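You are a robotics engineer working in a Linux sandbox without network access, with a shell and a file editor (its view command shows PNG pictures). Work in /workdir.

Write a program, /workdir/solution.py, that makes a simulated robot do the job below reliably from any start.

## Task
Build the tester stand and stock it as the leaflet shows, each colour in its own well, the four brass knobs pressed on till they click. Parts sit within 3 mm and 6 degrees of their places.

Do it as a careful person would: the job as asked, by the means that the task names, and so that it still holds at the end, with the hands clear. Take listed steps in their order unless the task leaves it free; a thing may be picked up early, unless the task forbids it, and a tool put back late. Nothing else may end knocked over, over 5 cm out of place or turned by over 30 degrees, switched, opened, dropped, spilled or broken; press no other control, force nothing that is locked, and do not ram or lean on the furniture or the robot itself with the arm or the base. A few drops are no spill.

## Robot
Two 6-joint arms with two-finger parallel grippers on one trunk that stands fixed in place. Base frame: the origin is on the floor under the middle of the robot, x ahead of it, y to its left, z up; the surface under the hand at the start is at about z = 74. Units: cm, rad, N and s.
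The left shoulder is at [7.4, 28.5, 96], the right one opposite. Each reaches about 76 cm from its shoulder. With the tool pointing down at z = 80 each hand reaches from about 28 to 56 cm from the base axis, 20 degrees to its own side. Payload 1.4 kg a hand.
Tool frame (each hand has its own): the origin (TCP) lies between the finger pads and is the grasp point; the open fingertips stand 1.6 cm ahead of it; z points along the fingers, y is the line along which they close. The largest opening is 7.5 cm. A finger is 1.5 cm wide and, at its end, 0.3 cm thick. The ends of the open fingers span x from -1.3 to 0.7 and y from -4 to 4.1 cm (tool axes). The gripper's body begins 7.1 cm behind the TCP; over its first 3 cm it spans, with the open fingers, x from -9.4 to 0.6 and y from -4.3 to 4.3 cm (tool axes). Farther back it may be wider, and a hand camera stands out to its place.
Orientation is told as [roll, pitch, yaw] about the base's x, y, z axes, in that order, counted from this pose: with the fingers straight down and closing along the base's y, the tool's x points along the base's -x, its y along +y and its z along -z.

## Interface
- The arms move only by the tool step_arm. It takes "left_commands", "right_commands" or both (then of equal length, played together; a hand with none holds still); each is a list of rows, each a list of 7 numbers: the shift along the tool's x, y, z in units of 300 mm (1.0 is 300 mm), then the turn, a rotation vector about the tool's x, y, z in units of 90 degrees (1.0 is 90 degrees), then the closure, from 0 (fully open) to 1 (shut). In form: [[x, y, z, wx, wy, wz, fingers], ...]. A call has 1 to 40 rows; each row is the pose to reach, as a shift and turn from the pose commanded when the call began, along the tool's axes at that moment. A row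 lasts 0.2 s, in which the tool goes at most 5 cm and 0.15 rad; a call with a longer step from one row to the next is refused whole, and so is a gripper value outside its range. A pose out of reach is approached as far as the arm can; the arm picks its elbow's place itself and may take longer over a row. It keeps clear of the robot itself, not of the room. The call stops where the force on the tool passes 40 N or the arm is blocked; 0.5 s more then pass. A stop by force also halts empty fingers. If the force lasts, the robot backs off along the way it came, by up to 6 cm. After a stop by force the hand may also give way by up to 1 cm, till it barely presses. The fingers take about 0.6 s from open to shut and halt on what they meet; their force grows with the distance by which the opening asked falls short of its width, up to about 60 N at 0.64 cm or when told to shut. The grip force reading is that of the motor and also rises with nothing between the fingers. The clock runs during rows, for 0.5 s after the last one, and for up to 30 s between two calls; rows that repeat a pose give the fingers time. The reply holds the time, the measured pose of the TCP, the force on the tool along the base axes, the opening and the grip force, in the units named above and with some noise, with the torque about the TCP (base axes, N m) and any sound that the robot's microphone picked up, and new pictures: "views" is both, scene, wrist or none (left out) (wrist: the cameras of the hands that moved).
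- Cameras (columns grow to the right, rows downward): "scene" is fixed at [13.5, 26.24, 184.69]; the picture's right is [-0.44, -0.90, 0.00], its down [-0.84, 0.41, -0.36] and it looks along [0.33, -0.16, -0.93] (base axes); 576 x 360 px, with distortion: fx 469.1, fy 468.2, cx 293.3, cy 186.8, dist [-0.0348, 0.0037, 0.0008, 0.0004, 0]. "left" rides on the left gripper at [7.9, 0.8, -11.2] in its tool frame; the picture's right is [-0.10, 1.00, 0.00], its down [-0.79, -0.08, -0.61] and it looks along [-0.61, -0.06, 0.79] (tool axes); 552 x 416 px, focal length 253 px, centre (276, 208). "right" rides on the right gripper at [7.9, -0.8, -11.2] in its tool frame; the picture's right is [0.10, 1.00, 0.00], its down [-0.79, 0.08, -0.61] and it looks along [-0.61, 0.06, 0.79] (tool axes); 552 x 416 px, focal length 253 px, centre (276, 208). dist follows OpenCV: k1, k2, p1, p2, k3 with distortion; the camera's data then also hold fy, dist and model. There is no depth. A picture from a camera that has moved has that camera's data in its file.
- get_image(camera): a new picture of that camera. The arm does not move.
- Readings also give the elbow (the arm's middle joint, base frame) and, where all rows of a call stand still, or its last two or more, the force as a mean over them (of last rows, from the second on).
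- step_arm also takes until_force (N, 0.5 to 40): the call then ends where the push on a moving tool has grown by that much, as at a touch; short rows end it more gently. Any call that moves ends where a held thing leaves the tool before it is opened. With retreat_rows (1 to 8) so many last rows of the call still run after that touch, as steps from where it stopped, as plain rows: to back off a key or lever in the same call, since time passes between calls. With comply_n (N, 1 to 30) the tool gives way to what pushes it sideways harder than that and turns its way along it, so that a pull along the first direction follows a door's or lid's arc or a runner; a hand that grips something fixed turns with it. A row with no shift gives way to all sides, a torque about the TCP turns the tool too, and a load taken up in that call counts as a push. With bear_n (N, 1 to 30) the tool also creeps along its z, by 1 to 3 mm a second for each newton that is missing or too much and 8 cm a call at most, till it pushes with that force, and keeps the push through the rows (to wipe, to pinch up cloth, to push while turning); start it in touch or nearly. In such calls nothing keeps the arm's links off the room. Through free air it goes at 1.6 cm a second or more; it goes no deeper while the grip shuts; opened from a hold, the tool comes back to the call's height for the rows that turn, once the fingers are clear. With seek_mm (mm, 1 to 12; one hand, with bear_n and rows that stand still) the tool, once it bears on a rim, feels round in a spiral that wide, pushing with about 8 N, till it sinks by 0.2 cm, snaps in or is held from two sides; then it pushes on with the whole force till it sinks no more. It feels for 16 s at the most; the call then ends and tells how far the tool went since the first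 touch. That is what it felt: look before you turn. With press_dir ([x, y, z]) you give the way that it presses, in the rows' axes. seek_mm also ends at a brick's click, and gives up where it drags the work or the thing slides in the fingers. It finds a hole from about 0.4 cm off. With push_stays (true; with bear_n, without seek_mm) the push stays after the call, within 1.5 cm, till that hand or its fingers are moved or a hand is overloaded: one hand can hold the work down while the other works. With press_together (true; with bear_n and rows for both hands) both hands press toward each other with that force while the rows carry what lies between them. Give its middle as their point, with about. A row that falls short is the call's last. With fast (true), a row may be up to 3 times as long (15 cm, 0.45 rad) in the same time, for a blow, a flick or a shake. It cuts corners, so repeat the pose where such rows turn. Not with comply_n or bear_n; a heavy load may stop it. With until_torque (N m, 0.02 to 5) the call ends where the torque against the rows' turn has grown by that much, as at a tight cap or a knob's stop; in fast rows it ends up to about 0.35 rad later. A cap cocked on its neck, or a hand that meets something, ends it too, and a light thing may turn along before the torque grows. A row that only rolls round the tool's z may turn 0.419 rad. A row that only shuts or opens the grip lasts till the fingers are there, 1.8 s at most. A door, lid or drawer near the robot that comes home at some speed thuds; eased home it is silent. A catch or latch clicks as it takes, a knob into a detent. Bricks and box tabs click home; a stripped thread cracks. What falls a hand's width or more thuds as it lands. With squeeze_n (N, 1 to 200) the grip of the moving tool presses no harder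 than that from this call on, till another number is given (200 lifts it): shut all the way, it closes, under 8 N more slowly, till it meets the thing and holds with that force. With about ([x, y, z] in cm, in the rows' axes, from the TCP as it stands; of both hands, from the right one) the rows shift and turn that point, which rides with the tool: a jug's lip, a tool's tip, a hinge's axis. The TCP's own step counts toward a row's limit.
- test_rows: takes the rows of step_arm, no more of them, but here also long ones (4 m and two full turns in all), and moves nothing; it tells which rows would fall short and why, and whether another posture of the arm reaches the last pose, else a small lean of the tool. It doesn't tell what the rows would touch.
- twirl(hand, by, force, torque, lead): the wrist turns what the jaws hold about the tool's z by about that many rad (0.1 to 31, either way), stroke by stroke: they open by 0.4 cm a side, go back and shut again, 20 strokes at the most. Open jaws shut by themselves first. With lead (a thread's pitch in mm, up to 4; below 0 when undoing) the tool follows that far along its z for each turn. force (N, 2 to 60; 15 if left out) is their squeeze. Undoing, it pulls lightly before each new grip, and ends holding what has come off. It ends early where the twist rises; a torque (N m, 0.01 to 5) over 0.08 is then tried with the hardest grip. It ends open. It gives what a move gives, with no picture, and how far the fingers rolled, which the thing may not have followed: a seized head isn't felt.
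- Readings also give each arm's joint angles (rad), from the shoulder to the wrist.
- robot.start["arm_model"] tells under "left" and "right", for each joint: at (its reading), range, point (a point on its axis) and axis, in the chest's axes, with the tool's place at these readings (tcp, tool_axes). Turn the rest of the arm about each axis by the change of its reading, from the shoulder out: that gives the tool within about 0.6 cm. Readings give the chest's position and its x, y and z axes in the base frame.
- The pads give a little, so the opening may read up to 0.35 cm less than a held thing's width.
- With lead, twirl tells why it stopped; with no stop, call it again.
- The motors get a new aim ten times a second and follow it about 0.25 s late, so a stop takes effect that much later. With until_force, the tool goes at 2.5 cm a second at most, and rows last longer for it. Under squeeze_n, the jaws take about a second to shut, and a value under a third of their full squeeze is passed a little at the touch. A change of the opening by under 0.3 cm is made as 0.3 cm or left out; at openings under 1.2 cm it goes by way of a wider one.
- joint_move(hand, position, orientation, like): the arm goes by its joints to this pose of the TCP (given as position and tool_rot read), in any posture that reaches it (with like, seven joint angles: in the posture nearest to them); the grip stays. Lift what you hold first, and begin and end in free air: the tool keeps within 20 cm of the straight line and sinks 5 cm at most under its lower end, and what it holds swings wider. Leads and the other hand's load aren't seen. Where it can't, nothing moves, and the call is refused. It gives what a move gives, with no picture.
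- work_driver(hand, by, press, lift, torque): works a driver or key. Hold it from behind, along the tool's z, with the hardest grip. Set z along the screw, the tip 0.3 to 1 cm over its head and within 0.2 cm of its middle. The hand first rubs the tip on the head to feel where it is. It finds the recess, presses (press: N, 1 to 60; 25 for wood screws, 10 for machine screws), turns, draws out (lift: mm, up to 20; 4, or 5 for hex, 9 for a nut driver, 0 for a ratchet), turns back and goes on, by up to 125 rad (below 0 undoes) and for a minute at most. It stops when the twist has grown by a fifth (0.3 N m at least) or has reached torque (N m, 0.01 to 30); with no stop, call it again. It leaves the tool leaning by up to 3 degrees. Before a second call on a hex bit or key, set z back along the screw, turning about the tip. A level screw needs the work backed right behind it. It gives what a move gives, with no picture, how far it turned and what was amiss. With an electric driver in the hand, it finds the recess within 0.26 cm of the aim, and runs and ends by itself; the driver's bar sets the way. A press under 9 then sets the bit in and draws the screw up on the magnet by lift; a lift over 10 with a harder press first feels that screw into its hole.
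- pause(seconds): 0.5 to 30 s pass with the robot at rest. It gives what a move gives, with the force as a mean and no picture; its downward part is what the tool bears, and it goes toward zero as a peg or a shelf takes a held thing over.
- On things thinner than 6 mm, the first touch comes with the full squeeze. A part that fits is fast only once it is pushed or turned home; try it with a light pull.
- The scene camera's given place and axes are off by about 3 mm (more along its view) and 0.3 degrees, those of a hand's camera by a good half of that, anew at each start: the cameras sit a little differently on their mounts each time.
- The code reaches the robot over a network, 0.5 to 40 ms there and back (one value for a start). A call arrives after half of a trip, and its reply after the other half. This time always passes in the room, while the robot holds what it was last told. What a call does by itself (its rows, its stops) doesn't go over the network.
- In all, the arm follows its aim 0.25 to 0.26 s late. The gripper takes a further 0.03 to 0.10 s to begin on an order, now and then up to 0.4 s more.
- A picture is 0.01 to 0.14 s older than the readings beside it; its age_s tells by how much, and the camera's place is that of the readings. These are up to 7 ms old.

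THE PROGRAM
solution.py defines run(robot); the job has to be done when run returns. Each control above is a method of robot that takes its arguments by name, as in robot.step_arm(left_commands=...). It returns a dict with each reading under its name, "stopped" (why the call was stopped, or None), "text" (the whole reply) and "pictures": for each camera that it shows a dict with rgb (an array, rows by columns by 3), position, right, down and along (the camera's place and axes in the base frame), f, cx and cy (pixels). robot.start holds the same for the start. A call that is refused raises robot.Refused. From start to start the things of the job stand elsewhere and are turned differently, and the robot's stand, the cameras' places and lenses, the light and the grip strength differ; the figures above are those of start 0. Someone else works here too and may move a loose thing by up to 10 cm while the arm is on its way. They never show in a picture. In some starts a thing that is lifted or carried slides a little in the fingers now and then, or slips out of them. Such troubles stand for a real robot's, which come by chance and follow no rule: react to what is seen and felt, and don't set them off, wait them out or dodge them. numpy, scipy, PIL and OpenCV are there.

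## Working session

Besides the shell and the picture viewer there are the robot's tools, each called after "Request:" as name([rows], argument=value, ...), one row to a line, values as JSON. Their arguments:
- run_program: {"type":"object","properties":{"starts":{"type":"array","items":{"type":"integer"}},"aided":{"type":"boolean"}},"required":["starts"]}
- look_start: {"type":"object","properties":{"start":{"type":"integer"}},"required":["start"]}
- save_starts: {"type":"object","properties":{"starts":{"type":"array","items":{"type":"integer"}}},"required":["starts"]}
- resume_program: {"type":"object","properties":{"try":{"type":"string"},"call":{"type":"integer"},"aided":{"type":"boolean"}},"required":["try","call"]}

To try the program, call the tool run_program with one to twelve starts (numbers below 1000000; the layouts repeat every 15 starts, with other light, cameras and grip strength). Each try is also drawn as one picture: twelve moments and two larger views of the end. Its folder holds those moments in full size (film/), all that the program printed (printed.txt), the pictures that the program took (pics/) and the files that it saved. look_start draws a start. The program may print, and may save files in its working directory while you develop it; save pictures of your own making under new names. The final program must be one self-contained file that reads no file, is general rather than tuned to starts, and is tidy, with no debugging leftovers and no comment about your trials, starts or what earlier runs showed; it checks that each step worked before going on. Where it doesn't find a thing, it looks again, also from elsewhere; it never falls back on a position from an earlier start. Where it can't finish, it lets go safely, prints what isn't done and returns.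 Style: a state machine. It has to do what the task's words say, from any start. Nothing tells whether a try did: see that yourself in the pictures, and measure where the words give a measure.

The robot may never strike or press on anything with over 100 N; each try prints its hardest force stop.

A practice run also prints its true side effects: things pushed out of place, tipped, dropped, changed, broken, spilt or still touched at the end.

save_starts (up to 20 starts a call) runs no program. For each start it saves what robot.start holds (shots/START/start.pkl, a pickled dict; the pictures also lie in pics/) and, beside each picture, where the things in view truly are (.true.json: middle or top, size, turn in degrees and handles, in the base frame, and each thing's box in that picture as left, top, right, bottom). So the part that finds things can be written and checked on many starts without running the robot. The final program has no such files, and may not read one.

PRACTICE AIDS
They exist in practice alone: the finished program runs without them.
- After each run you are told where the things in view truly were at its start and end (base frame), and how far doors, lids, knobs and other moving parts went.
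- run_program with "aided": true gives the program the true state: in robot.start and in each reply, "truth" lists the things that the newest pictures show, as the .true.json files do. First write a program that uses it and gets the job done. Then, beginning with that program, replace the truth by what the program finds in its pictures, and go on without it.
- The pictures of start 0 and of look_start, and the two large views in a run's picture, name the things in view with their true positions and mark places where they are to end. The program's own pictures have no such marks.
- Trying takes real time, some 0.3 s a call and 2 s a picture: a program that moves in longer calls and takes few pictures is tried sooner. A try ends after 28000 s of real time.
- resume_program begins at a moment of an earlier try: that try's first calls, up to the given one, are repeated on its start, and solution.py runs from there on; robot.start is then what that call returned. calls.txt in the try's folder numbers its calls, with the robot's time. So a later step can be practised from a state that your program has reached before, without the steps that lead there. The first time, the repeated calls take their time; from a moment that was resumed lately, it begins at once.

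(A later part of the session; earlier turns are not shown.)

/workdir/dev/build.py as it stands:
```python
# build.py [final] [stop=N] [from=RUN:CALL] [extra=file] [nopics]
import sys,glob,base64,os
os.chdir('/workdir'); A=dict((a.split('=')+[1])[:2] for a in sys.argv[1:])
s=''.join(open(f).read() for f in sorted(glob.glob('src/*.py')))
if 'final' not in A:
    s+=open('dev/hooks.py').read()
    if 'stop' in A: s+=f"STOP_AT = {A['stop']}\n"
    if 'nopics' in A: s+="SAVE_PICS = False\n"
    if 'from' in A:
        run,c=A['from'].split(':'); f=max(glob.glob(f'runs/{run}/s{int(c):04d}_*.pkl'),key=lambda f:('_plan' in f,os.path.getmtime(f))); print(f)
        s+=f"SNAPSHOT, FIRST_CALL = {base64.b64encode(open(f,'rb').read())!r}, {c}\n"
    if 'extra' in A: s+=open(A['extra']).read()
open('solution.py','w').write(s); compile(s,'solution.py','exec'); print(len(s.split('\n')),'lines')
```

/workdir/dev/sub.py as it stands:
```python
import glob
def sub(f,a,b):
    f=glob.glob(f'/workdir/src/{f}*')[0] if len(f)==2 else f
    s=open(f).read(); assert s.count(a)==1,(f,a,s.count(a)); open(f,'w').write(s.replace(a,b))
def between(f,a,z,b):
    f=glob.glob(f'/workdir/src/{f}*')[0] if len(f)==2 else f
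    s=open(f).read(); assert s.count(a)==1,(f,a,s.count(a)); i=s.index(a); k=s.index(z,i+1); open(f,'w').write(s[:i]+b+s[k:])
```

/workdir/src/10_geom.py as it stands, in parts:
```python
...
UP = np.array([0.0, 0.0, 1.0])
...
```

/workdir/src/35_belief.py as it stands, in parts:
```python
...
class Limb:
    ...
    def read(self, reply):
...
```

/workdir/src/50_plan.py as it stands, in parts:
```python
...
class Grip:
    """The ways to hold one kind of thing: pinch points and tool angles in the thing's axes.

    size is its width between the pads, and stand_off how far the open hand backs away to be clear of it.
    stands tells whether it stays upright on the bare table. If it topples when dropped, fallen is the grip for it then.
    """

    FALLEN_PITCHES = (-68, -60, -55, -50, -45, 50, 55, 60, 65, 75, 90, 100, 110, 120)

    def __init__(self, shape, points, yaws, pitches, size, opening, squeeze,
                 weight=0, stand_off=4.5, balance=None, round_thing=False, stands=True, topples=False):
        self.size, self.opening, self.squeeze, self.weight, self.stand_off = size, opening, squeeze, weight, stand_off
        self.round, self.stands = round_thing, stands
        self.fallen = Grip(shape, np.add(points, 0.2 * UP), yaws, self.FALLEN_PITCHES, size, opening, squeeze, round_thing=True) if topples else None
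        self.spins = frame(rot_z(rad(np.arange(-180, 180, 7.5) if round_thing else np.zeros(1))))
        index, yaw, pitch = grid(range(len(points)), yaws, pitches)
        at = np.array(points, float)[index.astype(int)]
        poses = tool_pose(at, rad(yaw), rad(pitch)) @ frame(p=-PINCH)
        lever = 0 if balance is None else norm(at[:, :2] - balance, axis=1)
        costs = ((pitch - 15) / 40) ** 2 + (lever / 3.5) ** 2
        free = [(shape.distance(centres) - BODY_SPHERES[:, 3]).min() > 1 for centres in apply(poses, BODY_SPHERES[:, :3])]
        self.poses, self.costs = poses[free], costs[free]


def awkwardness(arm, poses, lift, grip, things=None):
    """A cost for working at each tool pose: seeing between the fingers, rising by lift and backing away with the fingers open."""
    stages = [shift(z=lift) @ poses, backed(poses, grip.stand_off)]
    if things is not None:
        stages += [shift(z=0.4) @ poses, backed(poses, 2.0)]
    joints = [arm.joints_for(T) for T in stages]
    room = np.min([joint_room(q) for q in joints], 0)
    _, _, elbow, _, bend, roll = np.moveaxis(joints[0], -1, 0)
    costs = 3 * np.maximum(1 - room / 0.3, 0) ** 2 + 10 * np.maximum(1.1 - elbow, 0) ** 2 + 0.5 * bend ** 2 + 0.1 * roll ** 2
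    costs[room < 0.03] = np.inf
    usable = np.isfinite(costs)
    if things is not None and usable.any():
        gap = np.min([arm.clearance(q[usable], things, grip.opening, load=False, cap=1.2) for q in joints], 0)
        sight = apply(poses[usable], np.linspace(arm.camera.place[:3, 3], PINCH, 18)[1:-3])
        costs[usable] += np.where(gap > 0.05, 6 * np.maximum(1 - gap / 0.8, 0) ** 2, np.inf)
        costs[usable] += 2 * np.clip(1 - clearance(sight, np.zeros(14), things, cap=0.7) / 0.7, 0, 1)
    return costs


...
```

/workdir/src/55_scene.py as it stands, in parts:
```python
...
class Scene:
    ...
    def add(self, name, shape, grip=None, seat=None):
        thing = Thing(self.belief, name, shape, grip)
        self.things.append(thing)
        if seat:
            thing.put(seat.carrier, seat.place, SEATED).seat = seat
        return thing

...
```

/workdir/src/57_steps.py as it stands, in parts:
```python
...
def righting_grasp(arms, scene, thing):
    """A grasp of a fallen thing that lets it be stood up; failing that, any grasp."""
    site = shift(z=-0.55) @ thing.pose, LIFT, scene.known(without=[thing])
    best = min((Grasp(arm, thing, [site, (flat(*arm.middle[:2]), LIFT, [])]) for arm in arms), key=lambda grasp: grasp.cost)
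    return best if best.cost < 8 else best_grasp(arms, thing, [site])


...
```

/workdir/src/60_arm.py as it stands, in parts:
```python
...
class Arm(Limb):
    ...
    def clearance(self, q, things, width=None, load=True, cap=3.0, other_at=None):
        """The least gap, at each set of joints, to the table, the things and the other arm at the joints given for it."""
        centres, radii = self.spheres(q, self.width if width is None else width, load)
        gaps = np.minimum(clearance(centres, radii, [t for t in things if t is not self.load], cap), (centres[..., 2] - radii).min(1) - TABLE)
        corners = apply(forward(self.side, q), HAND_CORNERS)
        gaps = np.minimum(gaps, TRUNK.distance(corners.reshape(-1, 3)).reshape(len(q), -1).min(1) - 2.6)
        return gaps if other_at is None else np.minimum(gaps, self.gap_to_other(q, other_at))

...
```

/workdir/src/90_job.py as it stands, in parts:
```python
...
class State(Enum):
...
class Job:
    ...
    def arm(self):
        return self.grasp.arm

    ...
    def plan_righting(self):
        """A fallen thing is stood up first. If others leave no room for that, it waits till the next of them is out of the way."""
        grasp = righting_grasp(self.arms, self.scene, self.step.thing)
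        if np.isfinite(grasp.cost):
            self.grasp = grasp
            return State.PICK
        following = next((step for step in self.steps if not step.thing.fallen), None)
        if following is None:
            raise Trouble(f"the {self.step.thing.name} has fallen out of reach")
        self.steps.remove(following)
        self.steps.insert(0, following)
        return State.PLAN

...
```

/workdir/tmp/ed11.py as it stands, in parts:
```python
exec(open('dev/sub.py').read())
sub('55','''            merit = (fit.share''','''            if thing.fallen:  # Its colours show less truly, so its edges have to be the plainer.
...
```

```bash
cd /workdir && cp -r src src_033 && (python3 tmp/plan1.py 0 1 2 3 4 5 6 7 > tmp/p_before_a.txt 2>&1 & python3 tmp/plan1.py 8 9 10 11 12 13 14 > tmp/p_before_b.txt 2>&1; wait) ; cat tmp/p_before_a.txt tmp/p_before_b.txt; cat tmp/world.py; cat src/30_shapes.py src/32_parts.py
```

```text
0 sidL2.2@50(1.48,2.11) plaL1.7@25(2.31,0.87) [inf:base -4,2,14 l0] [inf:rack -2,0,24 l5] base 4.1/14 18s
1 sidL2.2@50(1.74,1.75) plaL3.5@45(2.55,0.88) [inf:base -4,0,24 r0] [inf:rack -2,0,38 l1] namL1.6@50(1.08,0.95) [back rack 1] base 3.8/24 16s
2 sidL2.2@50(1.73,2.28) [inf:plai 2,-2,24 l0] sloL2.3@30(1.34,0.82) [inf:rack 0,2,24 l3] namL2.0@55(1.04,1.07) base 0.0/0 19s
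3 sidL2.3@50(1.42,1.86) [inf:base -4,0,6 l0] sloL2.1@45(1.54,0.91) [inf:rack -2,4,14 l1] namL3.0@65(1.08,0.98) base 3.8/6 17s
4 sidL3.3@65(0.73,2.06) sidL2.5@50(0.99,2.01) plaL3.0@30(1.82,0.89) [7:base -4,0,24 r0] [inf:rack -4,0,14 l1] base 3.8/24 11s
5 sidL2.3@50(1.25,1.89) plaR1.1@40(1.45,0.94) [9:base -4,-2,6 l0] sloL2.8@45(1.36,0.95) [inf:rack -2,2,6 l1] namL2.8@65(1.07,1.03) base 4.1/6 13s
6 sidL1.6@35(0.83,1.65) plaL0.9@15(2.28,0.91) sloL1.8@35(1.36,0.83) [inf:rack -2,4,24 l2] namL2.3@55(1.15,0.93) base 0.0/-0 12s
7 sidL2.1@50(1.43,2.20) plaL2.2@15(1.74,1.24) [inf:slot -2,-2,24 l1] sloL2.8@45(1.13,0.81) [inf:rack -6,2,38 l1] [6:base -4,0,6 l0] [back rack 1] base 3.8/6 15s
8 sidL2.3@50(1.55,1.97) [4:base -4,2,6 r0] sloL1.2@35(1.50,0.94) [inf:rack -2,2,14 l5] base 4.1/6 11s
9 sidL2.2@50(1.63,2.15) plaR3.0@45(0.69,1.69) sloL2.3@45(1.42,0.90) [inf:rack -2,0,24 l2] namL3.6@65(1.06,0.86) base 0.0/-0 14s
10 sidL2.2@50(1.09,2.07) [inf:base -4,2,24 l0] sloL3.1@25(0.77,0.92) [inf:rack -4,-2,24 l2] namL3.6@65(0.78,1.63) base 4.1/24 15s
11 sidL2.2@50(1.54,1.82) [inf:base -4,2,14 l0] sloL1.7@40(1.53,0.95) [inf:rack -4,2,14 l1] namL2.5@55(0.94,0.93) base 4.1/14 10s
12 sidL2.2@50(1.37,2.16) plaR2.2@40(0.75,1.75) sloL3.7@35(1.21,0.85) [inf:rack -4,2,24 l4] [8:base -4,0,6 l0] namL2.5@55(0.88,1.06) base 3.8/6 14s
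13 sidL2.4@50(1.31,1.84) plaR1.4@40(0.93,1.51) [inf:base -4,0,14 r0] namL2.9@55(0.79,1.00) base 3.8/14 10s
14 sidR1.5@50(0.95,1.79) sidL2.3@50(1.42,2.05) [inf:slot 0,0,24 l1] sloL2.3@45(1.55,0.87) [inf:rack -2,2,14 l5] namL3.2@65(1.11,0.90) base 0.0/0 19s
exec(open('dev/S.py').read())
class FakeRobot:
    def __init__(s):
        s.start=dict(left_position=[29,30,101],left_tool_rot=[0,0,0],left_width=7.5,right_position=[29,-31,101],right_tool_rot=[0,0,0],right_width=7.5,text='')
def world(s):
    B=Belief(); body=Body(FakeRobot(),B); sc=Scene(B)
    P=pickle.load(open(f'tmp/lay{s}.pkl','rb'))
    for t,p in zip(sc.things,P):
        if t.carrier is None: t.place=p
    return body,sc
def top(things,title='',k=4.2):
    im=np.full((int(80*k),int(115*k),3),255,np.uint8); P=lambda p:(int((58-p[1])*k),int((85-p[0])*k))
    for t in things:
        for e in apply(t.pose,t.shape.edges[:,:3]): cv2.circle(im,P(e),0,(0,0,0),-1)
    for s in SHOULDER.values(): cv2.circle(im,P(s),3,(0,0,255),-1); cv2.circle(im,P(s),int(53*k),(200,200,255),1)
    cv2.putText(im,title,(3,12),0,.45,(0,0,200)); cv2.rectangle(im,(0,0),im.shape[1::-1],(128,128,128)); return im
_world=world
def world(s):
    if s<15: return _world(s)
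    rng=np.random.default_rng(s); body,sc=_world(0)
    L=[pickle.load(open(f'tmp/lay{k}.pkl','rb')) for k in range(15)]
    y0=rng.uniform(-11,2); roots=[(i,t) for i,t in enumerate(sc.things) if t.carrier is None]
    for i,t in roots: t.place=None
    for i,t in roots:
        for n in range(300):
            P=L[rng.integers(15)]; Q=L[rng.integers(15)]; e=rng.normal(size=3)*(0.6,0.6,0.03)*(1+n/60)
            t.place=flat(P[i][0,3]+e[0],y0+P[i][1,3]-P[0][1,3]+e[1]*(i>0),yaw_of(Q[i])+e[2])
            if sc.room_around(t,t.place[None])[0]>(2.5 if t.grip and t.grip.round else 1.2): break
    return body,sc


# ---------------------------------------------------------------- shapes of the things

def line(a, b, step=0.5):
    """Samples along a straight edge: rows of point and direction."""
    a, b = np.array(a, float), np.array(b, float)
    length = norm(b - a)
    trim = min(0.2, length / 3)
    at = np.linspace(trim, length - trim, max(2, int(length / step)))
    along = (b - a) / length
    return np.hstack([a + at[:, None] * along, np.tile(along, (len(at), 1))])


def outline(corners, step=0.5):
    return np.vstack([line(a, b, step) for a, b in zip(corners, corners[1:] + corners[:1])])


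def oblong(x, y, z, half_x, half_y, step=0.5):
    return outline([(x + i * half_x, y + j * half_y, z) for i, j in ((-1, -1), (1, -1), (1, 1), (-1, 1))], step)


def ring(x, y, z, radius, count=20):
    a = np.arange(count) * 2 * np.pi / count
    return np.c_[x + radius * np.cos(a), y + radius * np.sin(a), z + 0 * a, -np.sin(a), np.cos(a), 0 * a]


def block(half_x, half_y, top, bottom=0.0, step=0.5):
    uprights = [line((x, y, bottom), (x, y, top), step) for x in (-half_x, half_x) for y in (-half_y, half_y)]
    return np.vstack([oblong(0, 0, z, half_x, half_y, step) for z in (bottom, top)] + uprights)


class Shape:
    """Edges to look for, and solids that hide and obstruct, about the middle of a thing's underside.

    boxes: (x0, y0, z0, x1, y1, z1). rods: upright cylinders (x, y, radius, z0, z1).
    flanks: stretches of rod (the same five numbers) whose two sides show as edges. glass: rods that hide nothing.
    spots: for each colour, points that show it. crisp: the least share of its edges that a picture of it shows.
    lying: a round thing's pose on its side, with its top toward x.
    """

    def __init__(self, edges=(), boxes=(), rods=(), flanks=(), glass=(), spots=None, crisp=0.75):
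        self.edges = np.vstack(edges) if len(edges) else np.zeros((0, 6))
        self.boxes = np.array(boxes, float).reshape(-1, 6)
        self.rods = np.array(rods, float).reshape(-1, 5)
        self.flanks = np.array(flanks, float).reshape(-1, 5)
        self.all_rods = np.vstack([self.rods, np.reshape(glass, (-1, 5))])
        self.spots, self.crisp = spots or {}, crisp
        around = [(x - r, y - r, z0, x + r, y + r, z1) for x, y, r, z0, z1 in self.all_rods]
        corners = np.vstack([self.boxes, np.reshape(around, (-1, 6))]).reshape(-1, 3)
        self.low, self.high = corners.min(0), corners.max(0)
        self.middle = (self.low + self.high) / 2
        self.lying = shift(-self.middle[2], 0, self.high[0]) @ frame(rot_y(np.pi / 2))

    def edges_from(self, eye):
        found = [self.edges]
        for x, y, radius, z0, z1 in self.flanks:
            to_eye = eye[:2] - (x, y)
            turn = np.arccos(min(1.0, radius / norm(to_eye)))
            for a in np.arctan2(to_eye[1], to_eye[0]) + np.array([turn, -turn]):
                px, py = x + radius * np.cos(a), y + radius * np.sin(a)
                found.append(line((px, py, z0 - 0.1), (px, py, z1 + 0.1), 0.15))
        return np.vstack(found)

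    def hides(self, points, eye, inset=0.06):
        ray = points - eye
        ray[np.abs(ray) < 1e-9] = 1e-9
        hidden = np.zeros(len(points), bool)
        for box in self.boxes:
            a, b = (box[:3] + inset - eye) / ray, (box[3:] - inset - eye) / ray
            enter, leave = np.minimum(a, b).max(1), np.maximum(a, b).min(1)
            hidden |= (enter < leave) & (enter < 1) & (leave > 0)
        for x, y, radius, z0, z1 in self.rods:
            start = eye[:2] - (x, y)
            a, b = (ray[:, :2] ** 2).sum(1), ray[:, :2] @ start
            root = np.sqrt(np.maximum(b * b - a * (start @ start - (radius - inset) ** 2), 0))
            low, high = (z0 + inset - eye[2]) / ray[:, 2], (z1 - inset - eye[2]) / ray[:, 2]
            enter = np.maximum((-b - root) / a, np.minimum(low, high))
            leave = np.minimum((-b + root) / a, np.maximum(low, high))
            hidden |= (enter < leave) & (enter < 1) & (leave > 0)
        return hidden

    def distance(self, points):
        """How far each point is from the solids; below zero inside."""
        least = np.full(len(points), np.inf)
        for box in self.boxes:
            gap = np.maximum(box[:3] - points, points - box[3:])
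            least = np.minimum(least, norm(np.maximum(gap, 0), axis=1) + np.minimum(gap.max(1), 0))
        for x, y, radius, z0, z1 in self.all_rods:
            gap = np.c_[norm(points[:, :2] - (x, y), axis=1) - radius, np.maximum(z0 - points[:, 2], points[:, 2] - z1)]
            least = np.minimum(least, norm(np.maximum(gap, 0), axis=1) + np.minimum(gap.max(1), 0))
        return least


def slab(half_x, half_y, height):
    return -half_x, -half_y, 0, half_x, half_y, height



def wells(x, ys, z, radius, count=20):
    return [ring(x, y, z - 0.04, radius, count) for y in ys]


def lattice(xs, ys, zs):
    return np.column_stack(grid(xs, ys, zs))


def stepped_panel():
    profile = [(-5.5, 0), (5.5, 0), (5.5, HIGH_STEP), (-0.1, HIGH_STEP), (-0.1, LOW_STEP), (-5.5, LOW_STEP)]
    edges = [outline([(x, y, z) for x, z in profile]) for y in (-0.6, 0.6)]
    edges += [line((x, -0.6, z), (x, 0.6, z), 0.3) for x, z in profile]
    edges += [ring(x, 0, z, 0.29, 10) for x, z in PINS]
    return Shape(edges, [slab(5.5, 0.6, LOW_STEP), (-0.1, -0.6, 0, 5.5, 0.6, HIGH_STEP)],
                 [(x, 0, 0.3, z, z + PIN) for x, z in PINS], [(x, 0, 0.29, z + 0.1, z + PIN - 0.3) for x, z in PINS],
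                 spots={"shaded walnut": np.vstack([lattice((-4, -1), 0, 3), lattice((1, 4), 0, 7.5)])})


def tester_bottle(colour):
    rings = ((8.24, 0.86, 16), (6.3, 0.86, 16), (3.81, 1.565, 24), (1.98, 1.565, 24), (0.98, 1.29, 20))
    return Shape([ring(0, 0, *r) for r in rings], rods=[(0, 0, 0.85, 5.5, 8.2), (0, 0, 1.3, 1.0, 5.3), (0, 0, 1.57, 1.98, 3.81)],
                 flanks=[(0, 0, 0.86, 6.5, 8.0), (0, 0, 1.29, 4.0, 4.9), (0, 0, 1.565, 2.1, 3.7)],
                 glass=[(0, 0, 1.54, 0, 5.9)], spots={colour: lattice(0, (-0.4, 0.4), (3.9, 6.0, 7.0, 8.0))}, crisp=0.58)


def printed_leaflet():
    rules = [line((0, -20.1, z), (0, 20.1, z), 1.5) for z in (9.45, 18.25, 27.0)]
    sheet = outline([(0, -21.05, 0), (0, 21.05, 0), (0, 21.05, 30.1), (0, -21.05, 30.1)], 1.0)
    plan = outline([(0, -7.4, 1.15), (0, -17.85, 1.15), (0, -17.85, 8.0), (0, -7.4, 8.0)], 0.3)
    return Shape([sheet, plan] + rules, [(0, -21.05, 0, 0.3, 21.05, 30.1)],
                 spots={"print": lattice(0, (-8.2, -11.4, -13.8, -16.2), (1.6, 3.2))})


BASE_TOP, SHELF_TOP, RACK_TOP, TRAY_TOP = 2.4, 1.4, 2.0, 1.8
SLOT_X, SIDE_YS, WELL_YS = 3.0, (12.5, -12.5), (7.0, 0.0, -7.0)
FRONT_ROW_X, JAR_Y, HOLDER_YS = -6.6, 9.0, (-10.0, -6.0, -2.0, 2.0)
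LOW_STEP, HIGH_STEP, PIN = 4.6, 9.0, 2.2
PINS = ((-2.85, LOW_STEP), (2.25, HIGH_STEP))
UPPER_HOLE_X, UPPER_WELL_X, BOARD_SLOT_X = -0.5, -0.72, 1.9
POCKET_YS, TRAY_YS = (-11.55, -6.05), (6.75, 2.25, -2.25, -6.75)
PANEL_DEPTH, BOARD_DEPTH, WELL_DEPTH, JAR_DEPTH, PEG = 1.6, 1.1, 0.9, 0.8, 1.2
PLAN_DOTS = [(0, y, z) for z in (6.35, 4.6) for y in (-10.15, -12.6, -15.08)]
BLANK_PAPER = (0, -6.3, 5.5)

BASE = Shape([block(9.8, 15.0, BASE_TOP, 0.3)] + wells(FRONT_ROW_X, [JAR_Y], BASE_TOP, 2.19, 24)
             + [oblong(SLOT_X, y, BASE_TOP - 0.03, 5.57, 0.67) for y in SIDE_YS]
             + wells(FRONT_ROW_X, HOLDER_YS, BASE_TOP, 0.31, 8), [slab(9.8, 15.0, BASE_TOP)],
             spots={"walnut": lattice((-8.8, -3.5, 3, 8.8), (-14, -7, 0, 7, 14), BASE_TOP)})
PANEL = stepped_panel()
SHELF_SPOTS = {"maple": lattice((-1.6, 0.8), (-13.5, -10, -3.5, 3.5, 10, 13.5), SHELF_TOP)}
PLAIN_SHELF = Shape([block(2.5, 14.5, SHELF_TOP)] + wells(0, SIDE_YS, SHELF_TOP, 0.35, 10) + wells(0, WELL_YS, SHELF_TOP, 1.63),
                    [slab(2.5, 14.5, SHELF_TOP)], spots=SHELF_SPOTS)
SLOTTED_SHELF = Shape([block(2.8, 14.5, SHELF_TOP), oblong(BOARD_SLOT_X, 0, SHELF_TOP - 0.03, 0.25, 8.08)]
                      + wells(UPPER_HOLE_X, SIDE_YS, SHELF_TOP, 0.35, 10) + wells(UPPER_WELL_X, WELL_YS, SHELF_TOP, 1.63),
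                      [slab(2.8, 14.5, SHELF_TOP)], spots=SHELF_SPOTS)
BOARD = Shape([block(0.2, 8.0, 12.5)], [slab(0.2, 8.0, 12.5)], spots={"maroon": lattice(-0.2, (-7, -2.5, 2.5, 7), (2.6, 5, 7, 11.8))})
RACK = Shape([block(6.3, 13.25, RACK_TOP)] + [oblong(0, y, RACK_TOP - 0.03, 5.6, 0.7) for y in POCKET_YS],
             [slab(6.3, 13.25, RACK_TOP)], spots={"grey": lattice(-5, (-2, 3, 8, 12), RACK_TOP)}, crisp=0.7)
TRAY = Shape([block(4.2, 9.0, TRAY_TOP)], [slab(4.2, 9.0, TRAY_TOP)],
             spots={"grey": lattice((-3.4, 0.5), (-8.3, -4.5, 0, 4.5, 8.3), TRAY_TOP)}, crisp=0.68)
KNOB = Shape([ring(0, 0, 0, 0.675, 28), ring(0, 0, 1.74, 0.59, 20)], rods=[(0, 0, 0.68, 0, 1.75)],
             flanks=[(0, 0, 0.675, 0.1, 1.0), (0, 0, 0.66, 1.3, 1.6)], spots={"brass": lattice(0, 0, (0.5, 1.2))})
HOLDER = Shape([ring(0, 0, PEG, 0.6, 24), ring(0, 0, 3.4, 0.6, 24)] + [line((0, y, 3.8), (0, y, 8.4), 0.3) for y in (-0.36, 0.36)],
               [(-0.07, -0.35, 3.4, 0.07, 0.35, 8.4)], [(0, 0, 0.6, PEG, 3.4), (0, 0, 0.28, 0, PEG)],
               [(0, 0, 0.6, PEG + 0.1, 3.3), (0, 0, 0.27, 0.3, PEG - 0.1)], spots={"grey": lattice(0, 0, (1.8, 2.8))})
JAR = Shape([ring(0, 0, z, r, 24) for z, r in ((4.95, 2.04), (3.73, 2.07), (2.9, 2.1), (1.66, 2.1), (0.1, 2.05))],
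            rods=[(0, 0, 2.08, 0, 5.0)], flanks=[(0, 0, 2.06, 0.4, 1.6), (0, 0, 2.07, 4.0, 4.7)],
            spots={"lid": lattice((-1, 1), (-1, 1), 4.95), "coffee": lattice(-1.9, (-0.8, 0, 0.8), (0.9, 3.3)),
                   "label": lattice(-1.95, (-0.8, 0, 0.8), 2.3)}, crisp=0.65)
STAND = Shape(boxes=[slab(9.8, 15.0, BASE_TOP), (-2.5, -14.5, 0, 8.6, 14.5, 8.5), (2.9, -14.5, 0, 8.6, 14.5, 13.0)])
LEAFLET = printed_leaflet()
EASEL = Shape(boxes=[(0.5, -21, 0, 15.0, 21, 0.5)], crisp=0.7)
```

```bash
cd /workdir && python3 - <<'E'
exec(open('dev/sub.py').read())
sub('50','''        gap = np.min([arm.clearance(q[usable], things, grip.opening, load=False, cap=1.2) for q in joints], 0)
''','''        hands = [(q, grip.opening) for q in joints] + [(joints[2], grip.size)] * grip.round
        gap = np.min([arm.clearance(q[usable], things, width, load=False, cap=1.2) for q, width in hands], 0)
''')
sub('50','''        costs[usable] += 2 * np.clip(1 - clearance(sight, np.zeros(14), things, cap=0.7) / 0.7, 0, 1)
''','''        costs[usable] += grip.blind * np.clip(1 - clearance(sight, np.zeros(14), things, cap=0.7) / 0.7, 0, 1)
''')
sub('50','''    stands tells whether it stays upright on the bare table. If it topples when dropped, fallen is the grip for it then.
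''','''    stands tells whether it stays upright on the bare table. If it topples when dropped, fallen is the grip for it then.
    blind is the cost of a grasp in which other things hide the pinch from the hand's camera.
''')
sub('50','''                 weight=0, stand_off=4.5, balance=None, round_thing=False, stands=True, topples=False):
        self.size, self.opening, self.squeeze, self.weight, self.stand_off = size, opening, squeeze, weight, stand_off
        self.round, self.stands = round_thing, stands
        self.fallen = Grip(shape, np.add(points, 0.2 * UP), yaws, self.FALLEN_PITCHES, size, opening, squeeze, round_thing=True) if topples else None
''','''                 weight=0, stand_off=4.5, balance=None, round_thing=False, stands=True, topples=False, blind=2):
        self.size, self.opening, self.squeeze, self.weight, self.stand_off = size, opening, squeeze, weight, stand_off
        self.round, self.stands, self.blind, self.fallen = round_thing, stands, blind, None
        if topples:
            self.fallen = Grip(shape, np.add(points, 0.2 * UP), yaws, self.FALLEN_PITCHES, size, opening, squeeze, round_thing=True, blind=20)
''')
sub('90','''        grasp = righting_grasp(self.arms, self.scene, self.step.thing)
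        if np.isfinite(grasp.cost):
            self.grasp = grasp
            return State.PICK
        following = next((step for step in self.steps if not step.thing.fallen), None)
        if following is None:
''','''        grasp = righting_grasp(self.arms, self.scene, self.step.thing)
        following = next((step for step in self.steps if not step.thing.fallen), None)
        if grasp.cost < (15 if following else np.inf):
            self.grasp = grasp
            return State.PICK
        if following is None:
''')
E
(python3 tmp/plan1.py 0 1 2 3 4 5 6 7 > tmp/p_a.txt 2>&1 & python3 tmp/plan1.py 8 9 10 11 12 13 14 > tmp/p_b.txt 2>&1; wait); diff <(cat tmp/p_before_a.txt tmp/p_before_b.txt | sed 's/ [0-9]*s$//') <(cat tmp/p_a.txt tmp/p_b.txt| sed 's/ [0-9]*s$//') && echo same; python3 tmp/ly2.py tester jar | tail -30
```

```text
1c1
< 0 sidL2.2@50(1.48,2.11) plaL1.7@25(2.31,0.87) [inf:base -4,2,14 l0] [inf:rack -2,0,24 l5] base 4.1/14
---
> 0 sidL2.2@50(1.48,2.11) plaL1.7@25(2.31,0.87) [inf:base -4,2,14 l0] knoR3.2@50(1.63,1.19) [inf:rack -2,0,24 l5] base 4.1/14
3,4c3,4
< 2 sidL2.2@50(1.73,2.28) [inf:plai 2,-2,24 l0] sloL2.3@30(1.34,0.82) [inf:rack 0,2,24 l3] namL2.0@55(1.04,1.07) base 0.0/0
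< 3 sidL2.3@50(1.42,1.86) [inf:base -4,0,6 l0] sloL2.1@45(1.54,0.91) [inf:rack -2,4,14 l1] namL3.0@65(1.08,0.98) base 3.8/6
---
> 2 sidL2.2@50(1.73,2.28) [inf:plai 2,-2,24 l0] sloL2.3@30(1.34,0.82) knoR2.3@45(1.79,1.01) [inf:rack 0,2,24 l3] namL2.0@55(1.04,1.07) base 0.0/0
> 3 sidL2.3@50(1.42,1.86) [inf:base -4,0,6 l0] sloL2.1@45(1.54,0.91) knoR2.4@35(1.81,1.07) [inf:rack -2,4,14 l1] namL3.0@65(1.08,0.98) base 3.8/6
6,8c6,8
< 5 sidL2.3@50(1.25,1.89) plaR1.1@40(1.45,0.94) [9:base -4,-2,6 l0] sloL2.8@45(1.36,0.95) [inf:rack -2,2,6 l1] namL2.8@65(1.07,1.03) base 4.1/6
< 6 sidL1.6@35(0.83,1.65) plaL0.9@15(2.28,0.91) sloL1.8@35(1.36,0.83) [inf:rack -2,4,24 l2] namL2.3@55(1.15,0.93) base 0.0/-0
< 7 sidL2.1@50(1.43,2.20) plaL2.2@15(1.74,1.24) [inf:slot -2,-2,24 l1] sloL2.8@45(1.13,0.81) [inf:rack -6,2,38 l1] [6:base -4,0,6 l0] [back rack 1] base 3.8/6
---
> 5 sidL2.3@50(1.25,1.89) plaR1.1@40(1.45,0.94) [9:base -4,-2,6 l0] sloL2.8@45(1.36,0.95) knoR3.1@40(1.68,1.04) [inf:rack -2,2,6 l1] namL2.8@65(1.07,1.03) base 4.1/6
> 6 sidL1.6@35(0.83,1.65) plaL0.9@15(2.28,0.91) sloL1.8@35(1.36,0.83) knoR2.2@40(1.84,1.07) [inf:rack -2,4,24 l2] namL2.3@55(1.15,0.93) base 0.0/-0
> 7 sidL2.1@50(1.43,2.20) plaL2.2@15(1.74,1.24) [inf:slot -2,-2,24 l1] sloL2.8@45(1.13,0.81) knoR2.3@45(2.03,0.97) knoR2.1@35(1.69,0.98) [inf:rack -6,2,38 l1] [6:base -4,0,6 l0] [back rack 1] base 3.8/6
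10c10
< 9 sidL2.2@50(1.63,2.15) plaR3.0@45(0.69,1.69) sloL2.3@45(1.42,0.90) [inf:rack -2,0,24 l2] namL3.6@65(1.06,0.86) base 0.0/-0
---
> 9 sidL2.2@50(1.63,2.15) plaR3.0@45(0.69,1.69) sloL2.3@45(1.42,0.90) knoR2.0@40(1.76,1.07) [inf:rack -2,0,24 l2] namL3.6@65(1.06,0.86) base 0.0/-0
13c13
< 12 sidL2.2@50(1.37,2.16) plaR2.2@40(0.75,1.75) sloL3.7@35(1.21,0.85) [inf:rack -4,2,24 l4] [8:base -4,0,6 l0] namL2.5@55(0.88,1.06) base 3.8/6
---
> 12 sidL2.2@50(1.37,2.16) plaR2.2@40(0.75,1.75) sloL3.7@35(1.21,0.85) knoR2.4@40(1.24,1.04) [inf:rack -4,2,24 l4] [8:base -4,0,6 l0] namL2.5@55(0.88,1.06) base 3.8/6
15c15
< 14 sidR1.5@50(0.95,1.79) sidL2.3@50(1.42,2.05) [inf:slot 0,0,24 l1] sloL2.3@45(1.55,0.87) [inf:rack -2,2,14 l5] namL3.2@65(1.11,0.90) base 0.0/0
---
> 14 sidR1.5@50(0.95,1.79) sidL2.3@50(1.42,2.05) [inf:slot 0,0,24 l1] sloL2.3@45(1.55,0.87) knoR3.0@55(1.56,1.00) knoR2.2@45(2.03,1.12) [inf:rack -2,2,14 l5] namL3.2@65(1.11,0.90) base 0.0/0
2 green  [ 32. -36.] -161.0 r 16.7 p75 side-30 | r 9.3 p75 side-30 room 3.0
2 orange [ 49. -20.] -174.0 r 30.0 p-68 side-0 | r 29.3 p-68 side-0 room 1.2
5 pink t [ 46. -33.] -120.0 l inf p-68 side-0 | r 10.6 p90 side38 room 0.7
6 orange [ 39. -22.] -110.0 l inf p-68 side-0 | l inf p-68 side-0 room 1.2
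8 orange [ 38. -28.] 136.0 r 23.0 p-68 side-23 | r 22.3 p-68 side-23 room 1.2
9 orange [ 44. -26.] 1.0 l inf p-68 side-0 | l inf p-68 side-0 room 0.2
9 blue t [ 30. -21.] -9.0 l inf p-68 side-0 | l 10.7 p110 side-30 room 0.7
9 pink t [ 51. -28.] -74.0 r 11.6 p-68 side-7 | r 10.9 p-68 side-7 room 0.6
9 red te [ 48. -40.] -9.0 l inf p-68 side-0 | l inf p-68 side-0 room 0.1
10 orange [ 40. -22.] 30.0 l inf p-68 side-0 | l inf p-68 side-0 room 0.3
12 orange [ 47. -23.] -125.0 r 24.6 p-60 side-7 | r 24.0 p-60 side-7 room 0.4
13 orange [ 53. -31.] -96.0 l inf p-68 side-0 | l inf p-68 side-0 room 0.5
Counter({'right': 58, 'any': 27, 'none': 5}) [(('a', -68), 8), (('a', -60), 1), (('a', 75), 4), (('a', 90), 10), (('a', 100), 4), (('a', 110), 4), (('a', 120), 1), (('r', -68), 16), (('r', -60), 2), (('r', -55), 1), (('r', -50), 3), (('r', -45), 4), (('r', 50), 14), (('r', 55), 2), (('r', 60), 4), (('r', 65), 12)]
Counter({'right': 65, 'any': 25}) [(('a', -68), 1), (('a', 65), 1), (('a', 75), 13), (('a', 90), 8), (('a', 100), 1), (('a', 110), 1), (('r', -55), 1), (('r', -50), 5), (('r', -45), 10), (('r', 50), 27), (('r', 55), 20), (('r', 60), 2)]
```

```bash
cd /workdir && python3 - <<'E'
exec(open('dev/sub.py').read())
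sub('50','[(joints[2], grip.size)] * grip.round','[(joints[2], grip.size)] * grip.low')
sub('50','costs[usable] += grip.blind * np.clip','costs[usable] += (20 if grip.low else 2) * np.clip')
sub('50','''    blind is the cost of a grasp in which other things hide the pinch from the hand's camera.
''','''    low tells that it lies below its neighbours, which then must neither hide it nor stand between the fingers.
''')
sub('50','topples=False, blind=2):','topples=False, low=False):')
sub('50','self.round, self.stands, self.blind, self.fallen = round_thing, stands, blind, None','self.round, self.stands, self.low, self.fallen = round_thing, stands, low, None')
sub('50','round_thing=True, blind=20)','round_thing=True, low=True)')
E
(python3 tmp/plan1.py 0 1 2 3 4 5 6 7 > tmp/p_a.txt 2>&1 & python3 tmp/plan1.py 8 9 10 11 12 13 14 > tmp/p_b.txt 2>&1; wait); diff <(cat tmp/p_before_a.txt tmp/p_before_b.txt | sed 's/ [0-9]*s$//') <(cat tmp/p_a.txt tmp/p_b.txt| sed 's/ [0-9]*s$//') && echo same; cat dev/hooks.py; python3 dev/build.py
```

```text
same


# ======================= development hooks (never in the final program)
import pickle, io, os, sys, time, base64, zlib, traceback
np.set_printoptions(precision=2, suppress=True, linewidth=200)
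DEV = dict(calls=0, t=0.0, job=None, fits=[], truth=None, n=0, rec=[])
LOGF = None
def log(*a):
    global LOGF
    if LOGF is None: LOGF = open('log.txt', 'w')
    print(*a, file=LOGF, flush=True)
def mr(q): return np.round(np.asarray(q) * 1000).astype(int)
def tw(x): return np.r_[x[:3] * 10, np.degrees(x[3:])].round(1)
_call = Body.call
def call(self, control, **kw):
    DEV['calls'] += 1
    q0 = {a.side: a.q for a in self.arms}
    r = _call(self, control, **kw)
    DEV['t'] = r['time_s']
    if r.get('pictures'): DEV['truth'] = r.get('truth'); DEV['raw'] = r['pictures']
    who = sys._getframe(1).f_code.co_name
    if who == 'play':
        f = sys._getframe(2)
        who = f.f_code.co_name
        if who in ('follow', 'bear', 'rest'): who = f.f_back.f_code.co_name + '.' + who
    extra = [l for l in r['text'].split('\n') if 'heard' in l or 'click' in l or 'thud' in l or 'reach' in l or 'short' in l]
    for a in self.arms:
        rows = kw.get(a.side + '_commands')
        if (rows is not None and who != 'pictures' or kw.get('hand') == a.side) and (not DEV.get('quiet') or r['stopped'] or extra):
            log(f"  c{DEV['calls']} {r['time_s']:.1f} {a.side[0]} {who} n{len(rows or [])} dq{mr(a.q - q0[a.side])} p{a.pose[:3, 3]} w{a.width} F{r[a.side + '_contact_force']}", r['stopped'] or '', *extra)
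    DEV['rec'].append(dict(n=DEV['calls'], who=who, kw=kw, r={k: v for k, v in r.items() if k not in ('pictures',)}, q={a.side: a.q for a in self.arms}, cmd={a.side: a.command for a in self.arms}))
    return r
Body.call = call
_approach = Arm.approach
def approach(self, goal):
    free = ''.join(str(j) for j in range(6) if goal[j] != self.q[j]); DEV['quiet'] = True
    try: _approach(self, goal)
    finally: DEV['quiet'] = False
    log(f"  c{DEV['calls']} app {free} left{mr(goal - self.q)} {((self.pose_at(goal) - self.pose)[:3, 3] * 10).round(1)} drift{mr(self.drift)}")
Arm.approach = approach
_miss = Arm.miss
def miss(self, rider, goal, leeway, hover):
    m = _miss(self, rider, goal, leeway, hover)
    if sys._getframe(1).f_code.co_name != 'aim':
        q = self.nearest(rider, goal, leeway, [1] if hover else [])[0]
        log(f"     miss {m:.1f} {tw(untwist(inv(self.pose_at(q) @ rider) @ goal))} h{(self.pose @ rider - goal)[2, 3]:.2f}")
    return m
Arm.miss = miss
_sink = Arm.sink
def sink(self, *a):
    d = _sink(self, *a); log(f"     sunk {d:.2f} of {a[1]}"); return d
Arm.sink = sink
_run = Fit.run
def frun(self):
    _run(self); DEV['fits'].append(self); self.ok = False; self.who = sys._getframe(1).f_code.co_name; return self
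Fit.run = frun
_accept = Fit.accept
def accept(self, *a):
    self.ok = True; _accept(self, *a)
Fit.accept = accept
def flush_fits(needed=()):
    pics = {}
    for f in DEV['fits']: pics.setdefault(id(f.picture), []).append(f)
    for fs in pics.values():
        pic = fs[0].picture; side = pic.camera.carrier.side; k = 2
        msg = ('; '.join(f"{'' if f.ok else '!'}{'?' * (f.who == 'find')}{f.thing.name[:7]} {f.share:.2f}/{f.count}/{f.surprise:.1f}" + (f" {tw(f.x)}" if f.thing in needed else '') for f in fs if (f.thing in needed or f.who == 'find' and f.ok or f.who != 'find' and (not f.ok or f.surprise > 3))))
        if msg: log(f"   pic c{pic.number} {side[0]}:", msg)
        if SAVE_PICS:
            im = cv2.resize(cv2.cvtColor(np.clip(pic.colour * pic.white, 0, 255).astype(np.uint8), cv2.COLOR_RGB2BGR), None, fx=k, fy=k, interpolation=cv2.INTER_CUBIC)
            for f in {f.thing: f for f in fs if f.ok or f.who != 'find'}.values():
                if not len(f.edges): continue
                P, px, n = pic.project(f.relative, f.edges); s = pic.shows(px) & (P[:, 2] > 1)
                if not s.any(): continue
                o, c = pic.nearest_edges(px[s], n[s], 1.5)
                for q, oo, cc in zip(px[s], o, c):
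                    cv2.circle(im, tuple(((q + .5) * k - .5).round().astype(int).tolist()), 1, ((0, 255, 0) if f.ok else (255, 255, 0)) if abs(oo) < .8 and cc > .1 else (0, 0, 255), -1)
            cv2.imwrite(f"o{pic.number:04d}{side[0]}{'' if not os.path.exists(f'o{pic.number:04d}{side[0]}.jpg') else 'b'}.jpg", im, [cv2.IMWRITE_JPEG_QUALITY, 88])
    DEV['fits'] = []
_pictures = Body.pictures
def pictures(self, *arms):
    flush_fits()
    P = _pictures(self, *arms)
    for p in P: p.number = DEV['calls']
    if SAVE_PICS: pickle.dump((dumps(DEV['job']), {k: {a: b for a, b in v.items() if a != 'rgb'} for k, v in DEV['raw'].items()}, DEV['truth']), open(f"b{DEV['calls']:04d}.pkl", 'wb'))
    return P
Body.pictures = pictures
def true_offset(thing, base):
    T = DEV['truth'] or []
    def tp(t):
        m = [u for u in T if u['name'].endswith(t.name)]
        return min(m, key=lambda u: norm(t.pose[:2, 3] - u['centre'][:2])) if m else None
    a, b = tp(thing), tp(base)
    if a and b:
        B = flat(*b['centre'][:2], rad(b['yaw'] + 90)); B = B if abs(yaw_of(B)) < 1.6 else B @ frame(rot_z(np.pi))
        mid = apply(inv(base.pose) @ thing.pose, (thing.shape.low + thing.shape.high) / 2)
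        return f"true {apply(inv(B), np.array(a['centre']))} z{a['foot_top_z']} yaw{a['yaw'] - b['yaw']:.0f} est {mid} yaw{np.degrees(yaw_of(inv(base.pose) @ thing.pose)):.1f}"
_look = Job.look
def look(self, arms, *needed):
    try: return _look(self, arms, *needed)
    finally:
        flush_fits(needed)
        if needed and DEV['truth']:
            s = true_offset(needed[0], self.scene.base)
            if s: log('     ', s)
Job.look = look
_error = Step.error
def error(self):
    e = _error(self); log(f"     error {self.thing.name} {tw(untwist(inv(self.seat.pose) @ self.thing.pose))} {np.round(e, 2)}"); return e
Step.error = error
def constants():
    return {k: v for k, v in globals().items() if isinstance(v, (Shape, Grip))}
def dumps(job):
    names = {id(v): k for k, v in constants().items()}
    names.update({id(t.shape): 'tester:' + c for c, t in job.scene.testers.items()}); names[id(job.body.robot)] = 'robot'
    class P(pickle.Pickler):
        def persistent_id(s, o):
            if isinstance(o, type) and globals().get(o.__name__) is o and o.__module__ == Job.__module__: return 'class:' + o.__name__
            return 'state:' + o.name if isinstance(o, State) else names.get(id(o))
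    f = io.BytesIO(); P(f, 2).dump(job); return zlib.compress(f.getvalue())
def loads(data, robot):
    class U(pickle.Unpickler):
        def persistent_load(s, k):
            kind, _, name = k.partition(':')
            return robot if k == 'robot' else tester_bottle(name) if kind == 'tester' else globals()[name] if kind == 'class' else State[name] if kind == 'state' else globals()[k]
    return U(io.BytesIO(zlib.decompress(data))).load()
class Stop(BaseException): pass
def wrap_state(name):
    inner = getattr(Job, name)
    def state(self):
        what = self.steps[0].thing.name if self.steps else ''
        left = len(self.steps) if self.asked else 99
        log(f"== c{DEV['calls']} t{DEV['t']:.0f} {name.upper()} {what} ({left})" + (f" TROUBLE {self.trouble}" if name == 'recover' else ''))
        open(f"s{DEV['calls']:04d}_{name}.pkl", 'wb').write(dumps(self))
        if name == 'plan' and left <= STOP_AT: raise Stop
        t0 = time.process_time()
        try: nxt = inner(self)
        finally: flush_fits()
        if name == 'put_back': log(f"     seat {self.step.seat.pose[:3, 3]} lying {on_its_side(self.step.seat.pose)} cost {self.grasp.cost:.1f} cpu {time.process_time() - t0:.1f}")
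        if name.startswith('plan') and nxt in (State.PICK, State.SHOVE):
            g = self.grasp if nxt is State.PICK else self.shoving.grasp
            log(f"     {g.arm.side} cost {g.cost:.1f} pinch {apply(g.holds[0], PINCH)} pitch {np.degrees(np.arccos(-g.holds[0][2, 2])):.0f} cpu {time.process_time() - t0:.1f}",
                '' if nxt is State.PICK else f"shove {g.thing.name} {tw(untwist(inv(g.thing.pose) @ self.shoving.pose))}")
        if name == 'shove': log(f"     shove left {tw(untwist(inv(self.shoving.thing.pose) @ self.shoving.pose))}")
        if name == 'read_leaflet': log('    ', [s.thing.name for s in self.steps if 'tester' in s.thing.name])
        return nxt
    setattr(Job, name, state)
for _s in State:
    if _s is not State.DONE: wrap_state(_s.name.lower())
def run(robot):
    if SNAPSHOT:
        job = loads(base64.b64decode(SNAPSHOT), robot); job.body.read(robot.start); DEV['calls'] = FIRST_CALL; DEV['t'] = robot.start['time_s']
    else: job = Job(robot)
    DEV['job'] = job
    try:
        PREPARE(job)
        job.run()
    except Stop: print('stopped for development')
    except Exception: log(traceback.format_exc()); print(traceback.format_exc()[-600:])
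    log(f"== end c{DEV['calls']} t{DEV['t']:.0f}")
    pickle.dump(DEV['rec'], open('rec.pkl', 'wb'))
def PREPARE(job): pass
SNAPSHOT, FIRST_CALL, STOP_AT, SAVE_PICS = None, 0, -1, True
2360 lines
```

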